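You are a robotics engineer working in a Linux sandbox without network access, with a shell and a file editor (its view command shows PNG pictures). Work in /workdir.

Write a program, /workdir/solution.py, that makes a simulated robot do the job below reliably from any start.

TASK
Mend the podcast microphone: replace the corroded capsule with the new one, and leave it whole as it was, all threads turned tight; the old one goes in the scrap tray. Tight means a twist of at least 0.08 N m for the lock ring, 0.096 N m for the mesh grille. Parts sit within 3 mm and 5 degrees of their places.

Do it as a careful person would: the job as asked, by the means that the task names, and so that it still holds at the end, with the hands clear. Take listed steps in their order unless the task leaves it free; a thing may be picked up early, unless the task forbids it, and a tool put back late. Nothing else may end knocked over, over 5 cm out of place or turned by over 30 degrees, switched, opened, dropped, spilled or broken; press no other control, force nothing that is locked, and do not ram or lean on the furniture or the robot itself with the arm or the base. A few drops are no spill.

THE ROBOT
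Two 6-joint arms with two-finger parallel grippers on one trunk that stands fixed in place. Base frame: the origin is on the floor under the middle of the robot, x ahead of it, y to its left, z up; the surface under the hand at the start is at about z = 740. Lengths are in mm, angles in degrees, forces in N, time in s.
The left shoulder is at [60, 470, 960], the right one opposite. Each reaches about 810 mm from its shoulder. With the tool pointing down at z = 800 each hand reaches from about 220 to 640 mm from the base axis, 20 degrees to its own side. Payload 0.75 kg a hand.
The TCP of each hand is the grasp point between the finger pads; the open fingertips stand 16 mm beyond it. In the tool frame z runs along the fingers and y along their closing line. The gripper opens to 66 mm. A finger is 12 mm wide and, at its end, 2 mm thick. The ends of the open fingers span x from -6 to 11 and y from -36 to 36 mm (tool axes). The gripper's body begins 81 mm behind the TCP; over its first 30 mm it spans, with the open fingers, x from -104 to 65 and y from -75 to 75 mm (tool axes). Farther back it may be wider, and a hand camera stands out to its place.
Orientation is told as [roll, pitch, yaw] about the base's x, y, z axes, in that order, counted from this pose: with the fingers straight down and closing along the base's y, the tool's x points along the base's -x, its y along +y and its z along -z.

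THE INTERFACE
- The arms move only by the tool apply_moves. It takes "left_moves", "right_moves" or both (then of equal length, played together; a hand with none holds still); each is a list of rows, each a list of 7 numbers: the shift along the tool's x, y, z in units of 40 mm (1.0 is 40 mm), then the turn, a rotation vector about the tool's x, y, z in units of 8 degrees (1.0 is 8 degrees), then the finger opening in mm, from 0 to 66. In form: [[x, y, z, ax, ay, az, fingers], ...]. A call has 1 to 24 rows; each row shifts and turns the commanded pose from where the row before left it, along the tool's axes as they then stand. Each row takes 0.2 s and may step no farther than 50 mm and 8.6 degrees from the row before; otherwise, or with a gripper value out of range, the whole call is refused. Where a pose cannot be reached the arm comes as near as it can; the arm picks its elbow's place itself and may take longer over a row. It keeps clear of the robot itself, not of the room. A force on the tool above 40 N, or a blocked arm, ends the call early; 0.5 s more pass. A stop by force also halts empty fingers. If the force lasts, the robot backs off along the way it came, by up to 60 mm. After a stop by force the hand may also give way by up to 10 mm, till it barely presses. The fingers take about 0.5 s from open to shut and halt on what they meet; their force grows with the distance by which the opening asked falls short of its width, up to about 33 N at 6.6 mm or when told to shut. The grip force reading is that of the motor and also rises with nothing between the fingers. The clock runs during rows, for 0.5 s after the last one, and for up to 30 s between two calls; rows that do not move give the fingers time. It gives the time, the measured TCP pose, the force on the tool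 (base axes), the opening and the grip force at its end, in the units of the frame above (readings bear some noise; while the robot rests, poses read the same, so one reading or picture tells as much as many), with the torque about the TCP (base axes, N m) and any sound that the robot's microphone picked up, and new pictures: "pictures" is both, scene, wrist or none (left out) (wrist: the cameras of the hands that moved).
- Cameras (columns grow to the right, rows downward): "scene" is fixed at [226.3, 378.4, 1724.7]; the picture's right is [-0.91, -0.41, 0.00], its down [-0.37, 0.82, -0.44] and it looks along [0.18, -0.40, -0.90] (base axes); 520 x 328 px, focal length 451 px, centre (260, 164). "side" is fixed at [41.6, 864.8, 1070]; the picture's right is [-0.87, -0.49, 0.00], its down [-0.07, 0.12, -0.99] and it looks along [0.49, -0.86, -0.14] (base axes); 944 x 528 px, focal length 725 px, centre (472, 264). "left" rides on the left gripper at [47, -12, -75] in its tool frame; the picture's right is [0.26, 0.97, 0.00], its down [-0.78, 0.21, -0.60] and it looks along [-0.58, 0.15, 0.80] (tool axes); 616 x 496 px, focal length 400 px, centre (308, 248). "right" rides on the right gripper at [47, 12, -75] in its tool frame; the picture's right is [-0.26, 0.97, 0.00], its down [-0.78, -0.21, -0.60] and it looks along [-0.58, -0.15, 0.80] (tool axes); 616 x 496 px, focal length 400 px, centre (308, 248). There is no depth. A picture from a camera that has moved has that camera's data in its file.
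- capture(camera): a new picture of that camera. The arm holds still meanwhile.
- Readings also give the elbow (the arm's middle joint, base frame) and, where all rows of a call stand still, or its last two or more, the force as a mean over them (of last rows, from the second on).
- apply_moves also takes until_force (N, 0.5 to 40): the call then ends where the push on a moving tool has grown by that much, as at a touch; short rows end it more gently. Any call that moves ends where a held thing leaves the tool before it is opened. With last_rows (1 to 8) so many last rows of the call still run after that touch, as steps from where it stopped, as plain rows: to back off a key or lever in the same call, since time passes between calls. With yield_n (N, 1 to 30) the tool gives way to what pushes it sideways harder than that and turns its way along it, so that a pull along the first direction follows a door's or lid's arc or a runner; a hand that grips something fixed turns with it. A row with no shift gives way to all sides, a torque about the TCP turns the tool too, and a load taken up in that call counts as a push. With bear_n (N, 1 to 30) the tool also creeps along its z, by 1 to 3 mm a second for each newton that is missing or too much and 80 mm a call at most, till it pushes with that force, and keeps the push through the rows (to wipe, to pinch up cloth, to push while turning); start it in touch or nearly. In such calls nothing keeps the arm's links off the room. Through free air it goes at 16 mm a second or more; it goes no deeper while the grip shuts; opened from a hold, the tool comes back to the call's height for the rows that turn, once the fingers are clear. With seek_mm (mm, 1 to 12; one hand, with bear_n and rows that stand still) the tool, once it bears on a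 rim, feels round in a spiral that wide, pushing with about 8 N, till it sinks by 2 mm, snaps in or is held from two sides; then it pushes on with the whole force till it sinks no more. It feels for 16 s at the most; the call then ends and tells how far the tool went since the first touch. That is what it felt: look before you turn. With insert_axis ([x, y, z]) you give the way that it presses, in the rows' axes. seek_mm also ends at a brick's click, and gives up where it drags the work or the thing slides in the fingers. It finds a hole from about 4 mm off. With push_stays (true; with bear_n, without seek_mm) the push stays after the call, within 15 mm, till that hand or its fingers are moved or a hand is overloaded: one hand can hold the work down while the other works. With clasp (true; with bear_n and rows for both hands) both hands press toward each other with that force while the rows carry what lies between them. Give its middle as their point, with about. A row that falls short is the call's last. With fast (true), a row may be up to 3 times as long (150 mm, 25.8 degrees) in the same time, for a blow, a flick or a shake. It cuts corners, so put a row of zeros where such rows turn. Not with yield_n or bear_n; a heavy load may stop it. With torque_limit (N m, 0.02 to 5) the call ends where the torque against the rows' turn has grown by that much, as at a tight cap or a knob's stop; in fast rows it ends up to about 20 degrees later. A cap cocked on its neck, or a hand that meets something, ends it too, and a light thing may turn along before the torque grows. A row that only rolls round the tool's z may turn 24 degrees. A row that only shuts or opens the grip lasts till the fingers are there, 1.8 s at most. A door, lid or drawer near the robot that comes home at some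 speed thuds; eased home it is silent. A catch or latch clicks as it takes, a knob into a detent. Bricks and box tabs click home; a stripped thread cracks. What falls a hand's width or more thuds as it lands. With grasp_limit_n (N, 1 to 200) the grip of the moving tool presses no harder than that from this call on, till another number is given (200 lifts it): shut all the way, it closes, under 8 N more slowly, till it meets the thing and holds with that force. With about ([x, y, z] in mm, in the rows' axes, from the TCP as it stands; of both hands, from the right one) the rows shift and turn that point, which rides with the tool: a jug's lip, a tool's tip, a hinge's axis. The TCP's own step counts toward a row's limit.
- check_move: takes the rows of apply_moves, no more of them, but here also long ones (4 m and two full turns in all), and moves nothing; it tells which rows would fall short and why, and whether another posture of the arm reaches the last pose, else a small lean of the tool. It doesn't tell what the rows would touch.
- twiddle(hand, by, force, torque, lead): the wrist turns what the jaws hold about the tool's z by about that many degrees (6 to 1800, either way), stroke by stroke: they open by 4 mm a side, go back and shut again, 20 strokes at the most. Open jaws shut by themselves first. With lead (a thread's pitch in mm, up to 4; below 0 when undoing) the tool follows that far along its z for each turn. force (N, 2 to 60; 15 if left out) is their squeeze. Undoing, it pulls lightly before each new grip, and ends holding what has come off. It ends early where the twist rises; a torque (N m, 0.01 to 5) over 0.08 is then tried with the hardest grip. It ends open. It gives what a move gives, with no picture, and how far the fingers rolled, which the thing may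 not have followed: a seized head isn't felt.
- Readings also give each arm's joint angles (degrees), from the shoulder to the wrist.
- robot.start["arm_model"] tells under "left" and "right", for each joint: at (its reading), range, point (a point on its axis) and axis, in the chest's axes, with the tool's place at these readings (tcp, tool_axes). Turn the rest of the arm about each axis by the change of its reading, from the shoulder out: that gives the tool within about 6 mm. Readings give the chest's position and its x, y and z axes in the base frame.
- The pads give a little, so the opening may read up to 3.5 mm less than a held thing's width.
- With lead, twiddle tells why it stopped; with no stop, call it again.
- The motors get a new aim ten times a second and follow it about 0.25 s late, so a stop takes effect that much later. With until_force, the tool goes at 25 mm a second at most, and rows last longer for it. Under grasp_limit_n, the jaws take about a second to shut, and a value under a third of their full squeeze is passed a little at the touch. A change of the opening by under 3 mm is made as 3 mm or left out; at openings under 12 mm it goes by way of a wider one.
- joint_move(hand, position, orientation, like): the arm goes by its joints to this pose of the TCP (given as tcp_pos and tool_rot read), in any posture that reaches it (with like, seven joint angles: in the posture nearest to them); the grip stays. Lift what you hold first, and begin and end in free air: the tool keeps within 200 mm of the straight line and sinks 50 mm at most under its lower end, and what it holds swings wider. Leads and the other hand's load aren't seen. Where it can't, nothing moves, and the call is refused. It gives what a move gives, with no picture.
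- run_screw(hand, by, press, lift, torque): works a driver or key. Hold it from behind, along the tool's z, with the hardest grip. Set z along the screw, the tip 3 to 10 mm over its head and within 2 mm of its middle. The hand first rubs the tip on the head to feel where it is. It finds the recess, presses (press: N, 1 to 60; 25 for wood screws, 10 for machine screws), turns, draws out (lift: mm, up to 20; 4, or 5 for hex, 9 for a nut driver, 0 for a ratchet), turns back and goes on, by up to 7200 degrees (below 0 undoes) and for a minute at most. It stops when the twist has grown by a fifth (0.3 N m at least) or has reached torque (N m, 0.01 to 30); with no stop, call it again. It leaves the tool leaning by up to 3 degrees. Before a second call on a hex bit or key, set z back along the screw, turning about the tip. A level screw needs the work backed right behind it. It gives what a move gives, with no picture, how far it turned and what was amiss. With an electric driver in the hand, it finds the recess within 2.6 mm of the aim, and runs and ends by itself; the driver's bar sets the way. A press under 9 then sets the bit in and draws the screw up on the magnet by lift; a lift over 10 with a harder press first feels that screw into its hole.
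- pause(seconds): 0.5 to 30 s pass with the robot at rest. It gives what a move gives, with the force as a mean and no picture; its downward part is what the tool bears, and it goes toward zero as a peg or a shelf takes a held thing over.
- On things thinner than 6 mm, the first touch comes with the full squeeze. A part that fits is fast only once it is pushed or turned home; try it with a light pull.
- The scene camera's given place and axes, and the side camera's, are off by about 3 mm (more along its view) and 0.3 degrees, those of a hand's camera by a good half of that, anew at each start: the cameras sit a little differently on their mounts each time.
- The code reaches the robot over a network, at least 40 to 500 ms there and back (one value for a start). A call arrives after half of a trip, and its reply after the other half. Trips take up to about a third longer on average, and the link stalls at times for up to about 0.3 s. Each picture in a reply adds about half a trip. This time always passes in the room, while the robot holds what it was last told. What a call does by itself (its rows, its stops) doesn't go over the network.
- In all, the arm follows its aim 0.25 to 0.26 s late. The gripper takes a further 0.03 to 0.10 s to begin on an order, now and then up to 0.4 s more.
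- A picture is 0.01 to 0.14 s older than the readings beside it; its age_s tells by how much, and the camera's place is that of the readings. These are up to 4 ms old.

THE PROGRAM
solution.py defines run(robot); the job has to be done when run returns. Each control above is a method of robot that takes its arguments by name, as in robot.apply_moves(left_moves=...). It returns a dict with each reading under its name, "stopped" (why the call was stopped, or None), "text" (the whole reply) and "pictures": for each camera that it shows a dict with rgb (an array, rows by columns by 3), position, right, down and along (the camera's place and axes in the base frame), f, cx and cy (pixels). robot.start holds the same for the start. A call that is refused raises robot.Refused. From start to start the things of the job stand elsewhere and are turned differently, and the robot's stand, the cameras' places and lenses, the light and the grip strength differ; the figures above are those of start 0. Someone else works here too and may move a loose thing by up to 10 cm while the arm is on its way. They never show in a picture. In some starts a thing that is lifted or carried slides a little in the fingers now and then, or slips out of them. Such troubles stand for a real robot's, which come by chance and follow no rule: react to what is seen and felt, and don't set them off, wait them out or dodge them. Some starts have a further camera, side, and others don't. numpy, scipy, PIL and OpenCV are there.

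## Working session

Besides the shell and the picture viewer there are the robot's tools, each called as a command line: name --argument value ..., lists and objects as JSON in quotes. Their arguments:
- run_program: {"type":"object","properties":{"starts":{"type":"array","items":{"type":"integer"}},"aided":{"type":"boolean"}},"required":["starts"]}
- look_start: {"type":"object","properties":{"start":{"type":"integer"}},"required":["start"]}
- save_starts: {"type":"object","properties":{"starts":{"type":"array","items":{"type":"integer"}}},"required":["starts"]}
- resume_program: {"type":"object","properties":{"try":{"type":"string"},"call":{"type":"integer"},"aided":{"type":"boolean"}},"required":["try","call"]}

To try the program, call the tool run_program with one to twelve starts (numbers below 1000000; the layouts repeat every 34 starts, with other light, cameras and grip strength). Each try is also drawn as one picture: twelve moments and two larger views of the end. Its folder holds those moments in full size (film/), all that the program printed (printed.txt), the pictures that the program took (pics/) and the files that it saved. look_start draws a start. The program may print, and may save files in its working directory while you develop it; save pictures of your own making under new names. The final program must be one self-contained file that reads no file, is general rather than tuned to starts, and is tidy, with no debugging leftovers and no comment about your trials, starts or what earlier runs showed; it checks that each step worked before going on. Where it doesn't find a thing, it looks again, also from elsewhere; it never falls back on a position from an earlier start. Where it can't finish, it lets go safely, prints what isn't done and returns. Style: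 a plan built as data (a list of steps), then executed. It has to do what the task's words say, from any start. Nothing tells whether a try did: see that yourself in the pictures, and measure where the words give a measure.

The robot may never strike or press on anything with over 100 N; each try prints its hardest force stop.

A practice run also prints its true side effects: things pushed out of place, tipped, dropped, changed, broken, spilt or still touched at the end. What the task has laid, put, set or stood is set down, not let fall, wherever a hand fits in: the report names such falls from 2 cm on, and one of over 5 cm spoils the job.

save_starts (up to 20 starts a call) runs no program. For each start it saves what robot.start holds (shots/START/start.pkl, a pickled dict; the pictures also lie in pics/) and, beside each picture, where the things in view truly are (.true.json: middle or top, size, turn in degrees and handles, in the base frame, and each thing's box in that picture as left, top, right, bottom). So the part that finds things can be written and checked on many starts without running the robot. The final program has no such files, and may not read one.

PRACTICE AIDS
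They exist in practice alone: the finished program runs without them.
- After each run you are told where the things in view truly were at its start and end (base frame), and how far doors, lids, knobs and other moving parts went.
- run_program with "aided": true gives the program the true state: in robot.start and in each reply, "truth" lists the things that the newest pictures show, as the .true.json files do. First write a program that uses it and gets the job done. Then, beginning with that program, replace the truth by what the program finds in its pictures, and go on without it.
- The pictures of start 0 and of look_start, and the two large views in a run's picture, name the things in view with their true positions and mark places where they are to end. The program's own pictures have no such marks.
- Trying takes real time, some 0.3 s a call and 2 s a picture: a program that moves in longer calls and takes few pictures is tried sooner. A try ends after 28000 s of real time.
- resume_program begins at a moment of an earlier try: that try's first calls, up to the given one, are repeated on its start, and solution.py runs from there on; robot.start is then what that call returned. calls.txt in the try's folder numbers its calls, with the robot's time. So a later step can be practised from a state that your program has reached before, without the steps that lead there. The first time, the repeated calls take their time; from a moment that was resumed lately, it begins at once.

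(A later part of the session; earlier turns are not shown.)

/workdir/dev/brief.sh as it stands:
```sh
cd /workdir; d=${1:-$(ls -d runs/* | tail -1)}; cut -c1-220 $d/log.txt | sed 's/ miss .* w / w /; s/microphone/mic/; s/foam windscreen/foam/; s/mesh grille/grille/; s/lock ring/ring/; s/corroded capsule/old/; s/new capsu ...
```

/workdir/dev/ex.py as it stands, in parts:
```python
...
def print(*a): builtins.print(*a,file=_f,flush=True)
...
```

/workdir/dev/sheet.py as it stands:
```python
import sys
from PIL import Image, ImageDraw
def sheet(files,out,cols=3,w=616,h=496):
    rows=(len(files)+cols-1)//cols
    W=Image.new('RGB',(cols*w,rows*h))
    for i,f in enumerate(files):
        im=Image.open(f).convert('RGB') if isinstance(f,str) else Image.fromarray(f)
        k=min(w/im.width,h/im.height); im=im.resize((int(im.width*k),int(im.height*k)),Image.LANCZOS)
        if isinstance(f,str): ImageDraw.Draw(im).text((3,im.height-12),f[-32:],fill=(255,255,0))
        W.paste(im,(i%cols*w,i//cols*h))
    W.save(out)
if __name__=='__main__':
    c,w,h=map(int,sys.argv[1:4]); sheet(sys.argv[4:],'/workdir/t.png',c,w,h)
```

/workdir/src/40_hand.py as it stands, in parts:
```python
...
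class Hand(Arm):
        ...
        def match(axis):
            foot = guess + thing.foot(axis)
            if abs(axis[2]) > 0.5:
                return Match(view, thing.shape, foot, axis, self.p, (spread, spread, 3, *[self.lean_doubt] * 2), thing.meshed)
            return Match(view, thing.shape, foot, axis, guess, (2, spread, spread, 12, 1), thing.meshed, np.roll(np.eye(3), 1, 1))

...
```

View /workdir/t.png

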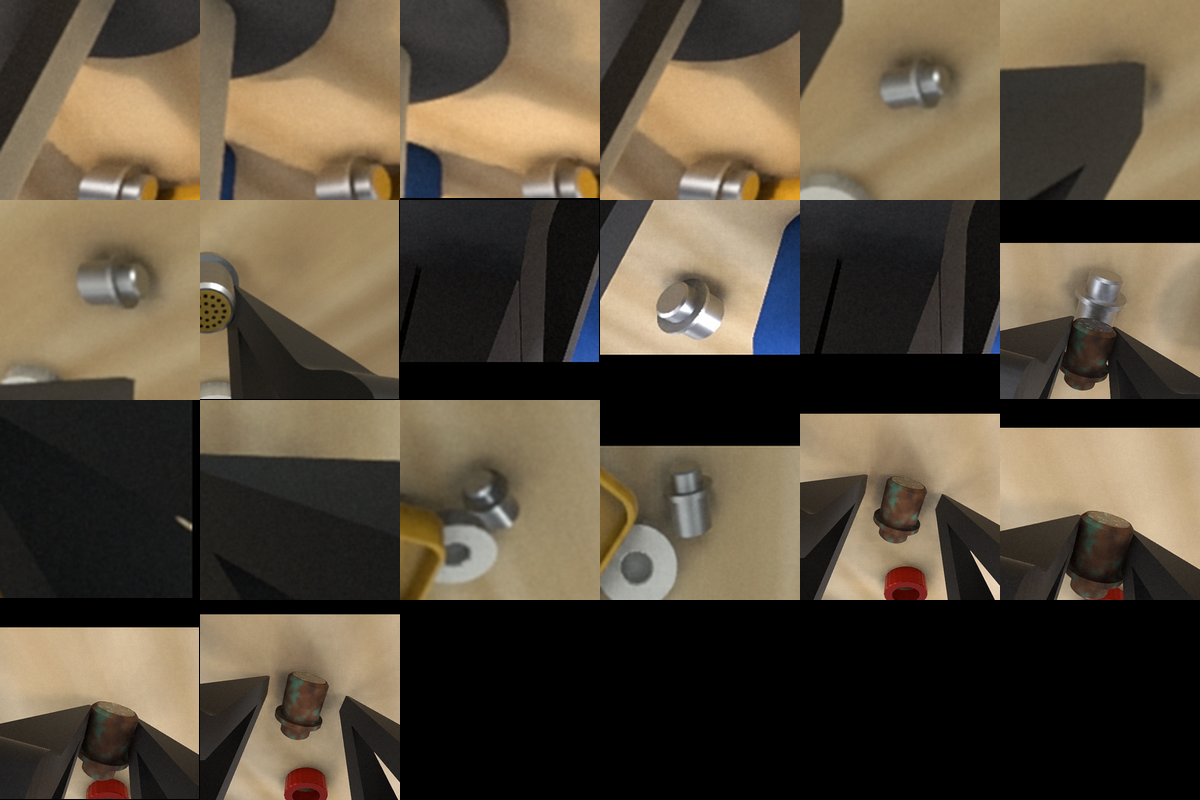

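```bash
cd /workdir && python3 - <<'E'
import re,glob,collections,numpy as np
S=collections.defaultdict(list)
for f in glob.glob('runs/036*/log.txt')+glob.glob('runs/040*/log.txt'):
    for l in open(f):
        m=re.match(r'  #(\d+) (see|hold) ([a-z ]+) \[.*score ([\d.]+)',l)
        if m: S[m[2],m[3],'like' in l, ' ax ' in l].append((float(m[4]),f[5:-8]+'#'+m[1]))
for k,v in sorted(S.items()):
    v.sort(); print(k,len(v),np.percentile([x[0] for x in v],[2,10,50]).round(2),v[:3])
E
for s in 31; do sh dev/brief.sh runs/041_start$s | grep -v '  down' | sed -n '/RETRY the new/,$p' | sed 's/ d \[[^]]*\]//; s/ dbt [0-9.]*//' | cut -c1-150 | head -50; done
```

```text
('hold', 'corroded capsule', False, False) 51 [0.71 0.75 0.82] [(0.7, '036_start5#62'), (0.71, '036_start6#33'), (0.71, '040_start22#39')]
('hold', 'foam windscreen', False, False) 80 [0.71 0.77 0.86] [(0.32, '036_start11#76'), (0.69, '036_start15#15'), (0.72, '036_start4#99')]
('hold', 'lock ring', False, False) 67 [0.81 0.84 0.88] [(0.79, '036_start10#79'), (0.81, '036_start6#54'), (0.82, '036_start5#75')]
('hold', 'mesh grille', False, False) 68 [0.46 0.5  0.64] [(0.26, '036_start12#40'), (0.45, '036_start14#60'), (0.48, '036_start10#89')]
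('hold', 'new capsule', False, False) 61 [0.63 0.73 0.81] [(0.62, '040_start17#48'), (0.63, '040_start27#47'), (0.64, '036_start15#48')]
('see', 'corroded capsule', False, False) 70 [0.14 0.8  0.88] [(0.0, '040_start16#42'), (0.09, '040_start25#36'), (0.22, '040_start16#39')]
('see', 'corroded capsule', False, True) 5 [0.24 0.25 0.29] [(0.24, '040_start26#48'), (0.26, '040_start26#52'), (0.29, '040_start26#53')]
('see', 'corroded capsule', True, False) 9 [0.44 0.46 0.54] [(0.43, '040_start25#38'), (0.47, '040_start26#46'), (0.49, '040_start16#41')]
('see', 'corroded capsule', True, True) 4 [0.38 0.38 0.5 ] [(0.38, '040_start26#50'), (0.39, '040_start26#54'), (0.62, '040_start26#51')]
('see', 'foam windscreen', False, False) 95 [0.87 0.89 0.92] [(0.09, '040_start19#67'), (0.86, '036_start15#86'), (0.87, '040_start16#99')]
('see', 'foam windscreen', True, False) 8 [0.44 0.46 1.  ] [(0.44, '036_start10#109'), (0.47, '036_start10#102'), (1.0, '036_start10#103')]
('see', 'lock ring', False, False) 90 [0.61 0.81 0.89] [(0.01, '040_start17#53'), (0.01, '040_start21#101'), (0.78, '040_start17#62')]
('see', 'lock ring', True, False) 4 [0.93 0.94 0.96] [(0.93, '040_start21#102'), (0.96, '040_start21#103'), (0.97, '040_start17#54')]
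('see', 'mesh grille', False, False) 93 [0.14 0.45 0.56] [(0.04, '036_start1#67'), (0.05, '036_start15#63'), (0.16, '036_start1#71')]
('see', 'mesh grille', True, False) 7 [0.32 0.35 0.57] [(0.31, '036_start15#66'), (0.38, '036_start15#65'), (0.4, '036_start1#69')]
('see', 'microphone', False, False) 881 [0.66 0.7  0.89] [(0.11, '040_start23#95'), (0.15, '040_start23#76'), (0.15, '040_start23#88')]
('see', 'microphone', True, False) 24 [0.37 0.41 0.94] [(0.35, '040_start23#78'), (0.39, '040_start23#97'), (0.41, '040_start23#84')]
('see', 'new capsule', False, False) 245 [0.13 0.15 0.26] [(0.1, '040_start21#8'), (0.11, '040_start20#13'), (0.11, '040_start20#7')]
('see', 'new capsule', False, True) 2 [0.26 0.26 0.26] [(0.26, '040_start26#63'), (0.27, '040_start26#62')]
('see', 'new capsule', True, False) 157 [0.3  0.32 0.4 ] [(0.3, '036_start10#26'), (0.3, '036_start4#10'), (0.3, '036_start4#26')]
('see', 'new capsule', True, True) 3 [0.38 0.38 0.39] [(0.38, '040_start26#61'), (0.39, '036_start1#44'), (0.66, '036_start1#43')]
RETRY the new has slipped from the fingers
SLIPPED t500 at [492.5 142.6 858.1] w 0.2  heard: thud T micro 490 137 796 y-98 t0 | new 480 59 752 y56 t98
  #66 see mic [493.3 141.6 736.9] score 0.94
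  #67 see new [485.2 144.0 832.0] score 0.53 like -0.97
  #68 see new [495.7 58.4 720.5] score 0.61 ax [0.8 -0.5 -0.1] like 0.04
  #69 see new [671.5 139.8 719.1] score 0.36 ax [0.1 1.0 -0.1] like -0.33
  #70 see new [652.4 59.6 720.1] score 0.41 ax [-0.0 1.0 -0.1] like -0.23
  #71 see new [630.3 -19.0 713.2] score 0.26 ax [0.0 -0.0 -1.0]
  #72 see new [497.2 57.7 718.9] score 0.68 ax [0.9 -0.5 -0.1] like 0.05
FELL [484.1 65.4 739.8] [0.9 -0.5 -0.1] T new 480 59 752 y56 t98
way new left 5 cramp 1.07
  #73 see new [496.8 57.2 717.2] score 0.74 ax [0.9 -0.5 -0.1]
  #74 see new [496.5 57.3 717.2] score 0.72 ax [0.8 -0.5 -0.1]
grip new t536 at [489.5 62.4 736.2] w 18.9  
set down t562 at [552.9 294.9 739.9] w 46.0  T new 549 284 752 y161 t98 | micro 490 137 796 y-98 t0
way new left 0 cramp 0.00
  #75 see new [554.9 302.0 718.9] score 0.78 ax [0.3 0.9 -0.1]
way new left 0 cramp 0.00
  #76 see new [554.8 302.0 718.5] score 0.70 ax [0.3 0.9 -0.1]
  #77 see new [554.5 302.2 718.6] score 0.66 ax [0.3 0.9 -0.1]
grip new t586 at [552.7 294.6 738.9] w 18.9  
set down t604 at [553.3 294.9 739.4] w 42.8  T new 550 284 752 y166 t98 | micro 490 137 796 y-98 t0
way new left 0 cramp 0.00
  #78 see new [554.6 302.2 718.8] score 0.71 ax [0.2 1.0 -0.1]
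  #79 see new [554.3 302.7 718.6] score 0.73 ax [0.2 1.0 -0.1]
grip new t618 at [554.3 295.1 738.8] w 18.9  
set down t636 at [551.3 296.3 739.3] w 39.9  T new 549 285 752 y166 t98 | micro 490 137 796 y-98 t0
way new left -40 cramp 0.28
  #80 see new [551.4 299.8 719.5] score 0.70 ax [0.2 1.0 -0.1]
way new left 0 cramp 0.00
  #81 see new [552.9 303.3 718.5] score 0.65 ax [0.2 1.0 -0.1]
  #82 see new [552.7 303.6 718.5] score 0.74 ax [0.2 1.0 -0.1]
grip new t670 at [550.8 295.9 740.5] w 18.7  
set down t689 at [552.3 296.3 739.1] w 39.7  T new 550 285 752 y166 t98 | micro 490 137 796 y-98 t0
way new left 0 cramp 0.00
  #83 see new [554.2 303.3 718.5] score 0.72 ax [0.2 1.0 -0.1]
  #84 see new [553.9 303.5 718.7] score 0.73 ax [0.2 1.0 -0.1]
grip new t706 at [551.2 296.9 739.1] w 18.9  
set down t725 at [551.6 295.5 737.6] w 40.9  T new 549 284 752 y166 t98 | micro 490 137 796 y-98 t0
way new left 0 cramp 0.00
  #85 see new [552.9 302.5 718.2] score 0.75 ax [0.2 1.0 -0.1]
way new left 0 cramp 0.00
  #86 see new [553.2 302.9 718.2] score 0.73 ax [0.2 1.0 -0.1]
  #87 see new [552.8 302.9 718.5] score 0.74 ax [0.2 1.0 -0.1]
grip new t745 at [550.9 296.0 740.4] w 18.9  
set down t764 at [552.8 295.0 739.2] w 39.9  T new 550 284 752 y166 t98 | micro 490 137 796 y-98 t0
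way new left 0 cramp 0.00
  #88 see new [554.5 302.2 718.8] score 0.70 ax [0.2 1.0 -0.1]
  #89 see new [554.0 302.8 718.5] score 0.73 ax [0.2 1.0 -0.1]
grip new t789 at [550.9 295.8 739.7] w 18.9  
```

```bash
cd /workdir && cat > dev/lg.sh <<'E'
# lg.sh run_start 'from-regex' n
cd /workdir; sh dev/brief.sh runs/$1 | grep -v '  down' | sed -n "/$2/,\$p" | sed 's/ d \[[^]]*\]//; s/ dbt [0-9.]*//; s/\.[0-9]\([] ]\)/\1/g; s/; the commanded.*one//' | cut -c1-150 | head -${3:-40}
E
sed -i 's/; s\/\\.\[0-9\]\\(\[\] \]\\)\/\\1\/g/; s\/\\([0-9][0-9]\\)\\.[0-9]\\([] ]\\)\/\\1\\2\/g/' dev/lg.sh; sh dev/lg.sh 041_start32 'RETRY the grille' 36; sh dev/lg.sh 041_start29 'drop at row 8' 14
```

```text
RETRY the grille has slipped from the fingers
SLIPPED t217 at [421 151 773] w 0.0  T micro 367 17 796 y-90 t0 | grille 494 308 761 y-99 t90
  #23 see grille [464 310 703] score 0.69 ax [-1.0 0.1 -0.0] like 0.34
  #24 see grille [751 -212 701] score 0.27 ax [1.0 -0.1 0.0]
  #25 see grille [567 -209 700] score 0.28 ax [1.0 -0.0 0.0]
  #26 see grille [601 63 702] score 0.28 ax [0.7 -0.7 0.0]
  #27 see grille [467 312 702] score 0.68 ax [-1.0 0.2 0.0] like 0.33
FELL [495 307 740] [-1.0 0.2 0.0] T grille 494 308 761 y-99 t90
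way grille left 0 cramp 0.37
  #28 see grille [467 312 700] score 0.57 ax [-1.0 0.1 -0.0]
  #29 see grille [470 311 699] score 0.54 ax [-1.0 0.1 0.0]
grip grille t261 at [506 308 743] w 42  
set down t290 at [423 150 722] w 58  T grille 410 148 760 y-40 t90 | micro 367 17 796 y-90 t0
way grille left 0 cramp 0.19
  #30 see grille [439 177 689] score 0.55 ax [0.6 0.8 0.0]
way grille left -40 cramp 0.73
  #31 see grille [426 174 689] score 0.44 ax [0.6 0.8 0.0]
way grille left -40 cramp 0.65
  #32 see grille [389 121 691] score 0.45 ax [-0.6 -0.8 -0.0]
way grille left 0 cramp 0.00
  #33 see grille [393 131 696] score 0.55 ax [-0.7 -0.8 0.0]
way grille left 0 cramp 0.00
  #34 see grille [391 129 699] score 0.58 ax [-0.7 -0.8 -0.0]
  #35 see grille [390 127 702] score 0.63 ax [-0.6 -0.8 -0.0]
grip grille t356 at [410 150 738] w 39  
set down t380 at [422 149 732] w 58  T grille 418 149 761 y-38 t90 | micro 367 17 796 y-90 t0
way grille left 0 cramp 0.00
  #36 see grille [400 128 698] score 0.60 ax [-0.6 -0.8 -0.0]
  #37 see grille [399 127 702] score 0.68 ax [-0.6 -0.8 -0.0]
grip grille t407 at [419 150 739] w 39  
set down t426 at [424 147 739] w 57  T grille 421 147 761 y-39 t90 | micro 367 17 796 y-90 t0
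way grille left 0 cramp 0.00
  #38 see grille [404 127 699] score 0.57 ax [-0.6 -0.8 -0.0]
  #39 see grille [403 124 702] score 0.66 ax [-0.6 -0.8 -0.0]
grip grille t452 at [423 148 738] w 39  
set down t472 at [425 147 738] w 57  T grille 430 140 760 y-38 t90 | micro 367 17 796 y-90 t0
ODD drop at row 8 15
  #28 hold grille [-0.9 0.2 35] [0.8 0.2] score 0.22
ODD in the way t259 at [527 365 772] w 38  T grille 527 365 769 y117 t0
  #29 hold grille [-8.8 -0.5 60] [17 -0.1] score 0.40
ODD in the way t271 at [447 331 772] w 38  T grille 447 332 769 y111 t0
  #30 hold grille [0.8 0.3 37] [-3.3 -0.0] score 0.29
ODD in the way t283 at [400 253 773] w 38  T grille 401 254 769 y98 t0
  #31 hold grille [0.1 0.3 37] [-3.1 -0.0] score 0.28
ODD in the way t296 at [375 82 776] w 38  T grille 377 85 769 y78 t2
  #32 hold grille [-5.8 -0.7 60] [14 -0.2] score 0.37
ODD in the way t311 at [466 425 771] w 38  T grille 465 425 769 y124 t0
  #33 hold grille [-0.3 0.2 34] [0.2 0.1] score 0.21
ODD in the way t324 at [549 448 771] w 38  T grille 549 447 769 y126 t0
STOPPED t327 at [545 450 856] w 0.0 stopped in row 7 (left hand): the held thing left the tool 
```

```bash
cd /workdir && grep -hE 'SLIPPED|^STOPPED.*w (0|[0-9])\.[0-9] .*left the tool' runs/0[23]*/log.txt runs/040*/log.txt -H | sed 's/ miss .* w / w /; s/T micro[^|]*|//; s/; the commanded.*one//; s/log.txt://; s/stopped in //; s/the held thing left the tool//' | cut -c6-150
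```

```text
029_start1/STOPPED t335 at [524.2 -40.7 889.7] w 0.0 row 10 (left hand):  heard: thud 
029_start1/SLIPPED t336 at [523.6 -39.7 889.1] w 0.0  T micro 441 151 796 y-78 t0
030_start1/STOPPED t342 at [507.3 -1.7 885.0] w 0.0 row 6 (left hand):  heard: thud 
031_start1/STOPPED t344 at [509.1 -1.3 884.7] w 0.0 row 7 (left hand):  heard: thud 
033_start10/STOPPED t389 at [445.0 90.6 864.8] w 0.0 row 5 (left hand):  
033_start10/SLIPPED t390 at [445.0 90.7 865.0] w 0.0   corroded capsule 444 90 859 y-15 t0
033_start11/STOPPED t371 at [302.5 2.0 798.9] w 0.0 row 8 (left hand):  heard: thud 
033_start11/SLIPPED t372 at [302.3 2.8 799.0] w 0.0   corroded capsule 372 -20 752 y-97 t98
036_start1/STOPPED t408 at [581.7 117.2 763.1] w 0.0 row 7 (left hand):  
036_start1/SLIPPED t409 at [580.6 118.5 762.7] w 0.0   new capsule 577 117 755 y97 t0
036_start10/SLIPPED t960 at [459.7 96.0 910.1] w 51.1   foam windscreen 317 22 769 y60 t0
036_start10/SLIPPED t996 at [463.9 92.6 910.0] w 51.0   foam windscreen 318 23 769 y60 t0
039_start10/SLIPPED t1181 at [439.2 241.8 749.3] w 48.5   foam windscreen 450 231 769 y89 t0
039_start10/SLIPPED t1219 at [459.9 90.5 912.3] w 48.5   foam windscreen 449 232 769 y89 t0
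040_start26/STOPPED t320 at [502.7 80.7 864.9] w 0.0 row 5 (left hand):  heard: thud 
040_start26/SLIPPED t321 at [501.7 81.8 865.0] w 0.0   corroded capsule 606 178 752 y-54 t98
040_start26/STOPPED t402 at [331.9 52.0 767.8] w 0.0 row 5 (left hand):  
040_start26/SLIPPED t403 at [331.9 52.0 767.8] w 0.0   new capsule 330 44 755 y-21 t0
```

```bash
cd /workdir && sh dev/lg.sh 041_start29 'FELL .530' 60 | grep -v 'like -\|score 0.[12]'; sh dev/brief.sh runs/041_start28 | grep -B14 -A1 'in the way t576' | cut -c1-140
```

```text
FELL [530 136 740] [0.1 1.0 -0.1] T old 533 142 752 y101 t98
  tray [522 12 740] [0.0 0.0 168] 0.88
way old left 10 cramp 0.41
  #63 see old [532 155 719] score 0.80 ax [0.1 1.0 -0.1]
  #64 see old [532 156 719] score 0.75 ax [0.1 1.0 -0.1]
grip old t632 at [532 148 740] w 18  
STOPPED t637 at [531 148 870] w 0.0 stopped in row 7 (left hand): the held thing left the tool 
RETRY the old has slipped from the fingers
SLIPPED t638 at [532 147 869] w 0.0  T micro 540 222 796 y-93 t0
  #65 see old [586 57 719] score 0.83 ax [0.9 -0.5 -0.1] like 0.36
  #69 see old [590 60 719] score 0.84 ax [0.9 -0.5 -0.1] like 0.39
FELL [577 68 740] [0.9 -0.5 -0.1] T old 578 75 752 y-106 t98
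  tray [522 10 740] [0.0 0.0 168] 0.89
way old left 25 cramp 1.01
  #70 see old [592 68 722] score 0.82 ax [0.9 -0.5 -0.1]
way old left 25 cramp 0.44
  #71 see old [592 69 721] score 0.77 ax [0.9 -0.5 -0.1]
  #72 see old [592 68 722] score 0.79 ax [0.9 -0.5 -0.1]
grip old t705 at [586 71 746] w 22  
set down t726 at [521 9.8 747] w 42  T old 515 10 752 y-99 t98 | micro 540 222 796 y-93 t0
  tray [466 -40 740] [0.0 0.0 156] 0.88
way old right 30 cramp 0.01
  #73 see mic [545 225 738] score 0.88
align right [-1.1 -0.2 0.4] [45 12 -74] 2
  #80 see old [533 6.8 719] score 0.49 ax [0.9 -0.4 -0.1] like 0.04
  #68 see mic [405.0 133.9 738.3] d [-3.2 -6.4 -5.8 -1.8 -1.2] score 0.91 dbt 0.29
align right [-2.0 -1.1 0.2] [46.3 11.9 -75.1] 2
  #69 see old [420.3 78.1 718.3] d [-0.8 8.1 9.9 5.2 -0.1] score 0.86 dbt 0.57 ax [0.4 0.9 -0.1]
way old right 25 cramp 0.10
  #70 see old [419.8 78.0 717.5] d [-0.8 -0.5 -0.2 5.4 0.0] score 0.77 dbt 0.53 ax [0.4 0.9 -0.1]
  #71 see old [419.2 78.2 717.7] d [0.2 -0.6 0.2 0.0 0.0] score 0.78 dbt 0.44 ax [0.4 0.9 -0.1]
grip old t558 at [416.7 70.6 738.3] w 18.7  
  down 32 [1.8 3.1 30.5] [0.7 -1.8]
  down 28 [-1.0 -1.7 25.2] [1.2 -1.0]
  down 24 [0.1 -0.5 21.6] [1.1 -0.7]
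  down 20 [-0.0 -0.9 18.0] [1.2 -0.3]
  down 16 [1.2 0.2 17.4] [0.6 -0.4]
  down 12 [2.7 2.1 16.8] [-0.8 -1.4]
  down 8 [3.5 3.4 16.1] [-2.8 -3.3]
ODD in the way t576 at [397.5 -92.6 760.1] w 19.1  T old 386 -98 771 y-34 t100
  tray [238.0 -198.0 740.0] [0.0 0.0 84.0] 0.00
```

```bash
cd /workdir && python3 dev/sheet.py 4 320 320 runs/041_start31/m072.jpg runs/041_start31/m073.jpg runs/041_start31/m075.jpg runs/041_start31/m077.jpg runs/041_start28/m070.jpg runs/041_start29/m072.jpg runs/041_start32/m030.jpg runs/041_start32/m034.jpg
```

```text
(no output)
```

View /workdir/t.png

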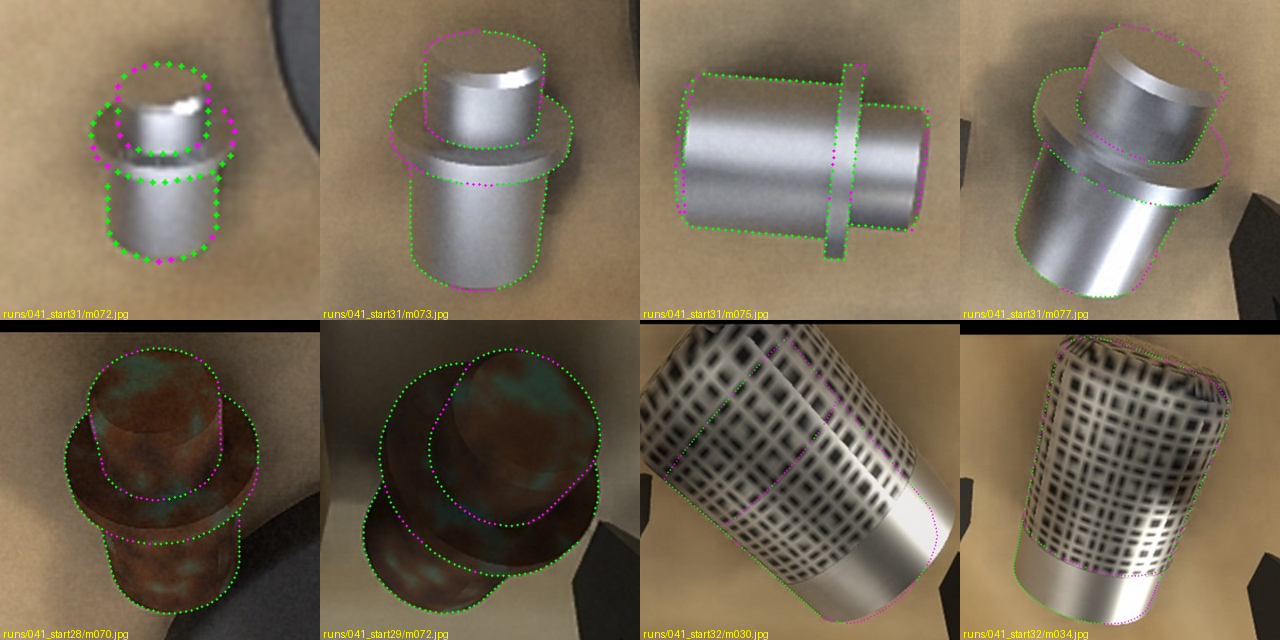

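```bash
cd /workdir && sh dev/lg.sh 041_start31 'in the way t1216' 1; sh dev/brief.sh runs/041_start31 | grep -v '  down' | grep -B22 'in the way t1216' | sed 's/ d \[[^]]*\]//; s/ dbt [0-9.]*//' | cut -c1-130;  sh dev/brief.sh runs/041_start31 | grep -E 'set down.*old'
```

```text
ODD in the way t1216 at [553 295 760] w 18  T new 549 283 752 y166 t98
  #207 see new [711.8 -184.5 719.4] score 0.24 ax [0.5 0.9 -0.1]
  #208 see new [567.3 150.4 754.0] score 0.49 like 0.04
  #209 see new [620.1 -9.8 719.3] score 0.23 ax [0.5 0.9 -0.1]
  #210 see new [639.8 -186.3 718.7] score 0.33 ax [-0.9 0.5 -0.1] like -0.30
  #211 see new [414.9 -90.9 719.5] score 0.41 ax [0.5 -0.9 -0.1] like -0.14
  #212 see new [527.8 167.7 707.0] score 0.61 ax [-0.0 0.0 -1.0] like -0.89
  #213 see new [507.4 -92.0 710.9] score 0.52 ax [0.0 -0.0 -1.0] like -0.14
  #214 see new [504.1 -135.2 720.1] score 0.48 ax [-0.6 -0.8 -0.1] like -0.15
  #215 see new [733.9 -180.6 719.1] score 0.32 ax [-0.0 1.0 -0.1] like -0.23
  #216 see new [560.5 -110.8 722.6] score 0.77 ax [-0.9 -0.4 -0.1] like 0.32
  #217 see new [555.7 -112.2 722.4] score 0.78 ax [-0.9 -0.4 -0.1] like 0.33
way new right 20 cramp 0.43
  #218 see new [554.8 -113.4 723.9] score 0.78 ax [-0.9 -0.4 -0.1]
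  #219 see new [556.0 -111.9 724.4] score 0.68 ax [-0.9 -0.4 -0.1]
grip new t1145 at [561.8 -108.5 744.6] w 18.9  
set down t1166 at [317.2 0.4 743.4] w 46.8  T new 547 284 752 y166 t98 | micro 490 137 796 y-98 t0
way new left 0 cramp 0.00
  #220 see new [312.9 4.6 718.7] score 0.73 ax [-0.9 0.3 -0.1]
way new left 0 cramp 0.00
  #221 see new [312.9 4.8 717.8] score 0.77 ax [-0.9 0.3 -0.1]
  #222 see new [313.3 5.0 717.1] score 0.78 ax [-0.9 0.3 -0.1]
grip new t1200 at [320.6 3.0 738.3] w 18.9  
ODD in the way t1216 at [553.0 295.4 760.0] w 18.9  T new 549 283 752 y166 t98
set down t464 at [560.0 -113.1 743.8] w 42.0  T old 567 -113 756 y112 t98 | micro 490 137 796 y-98 t0
```

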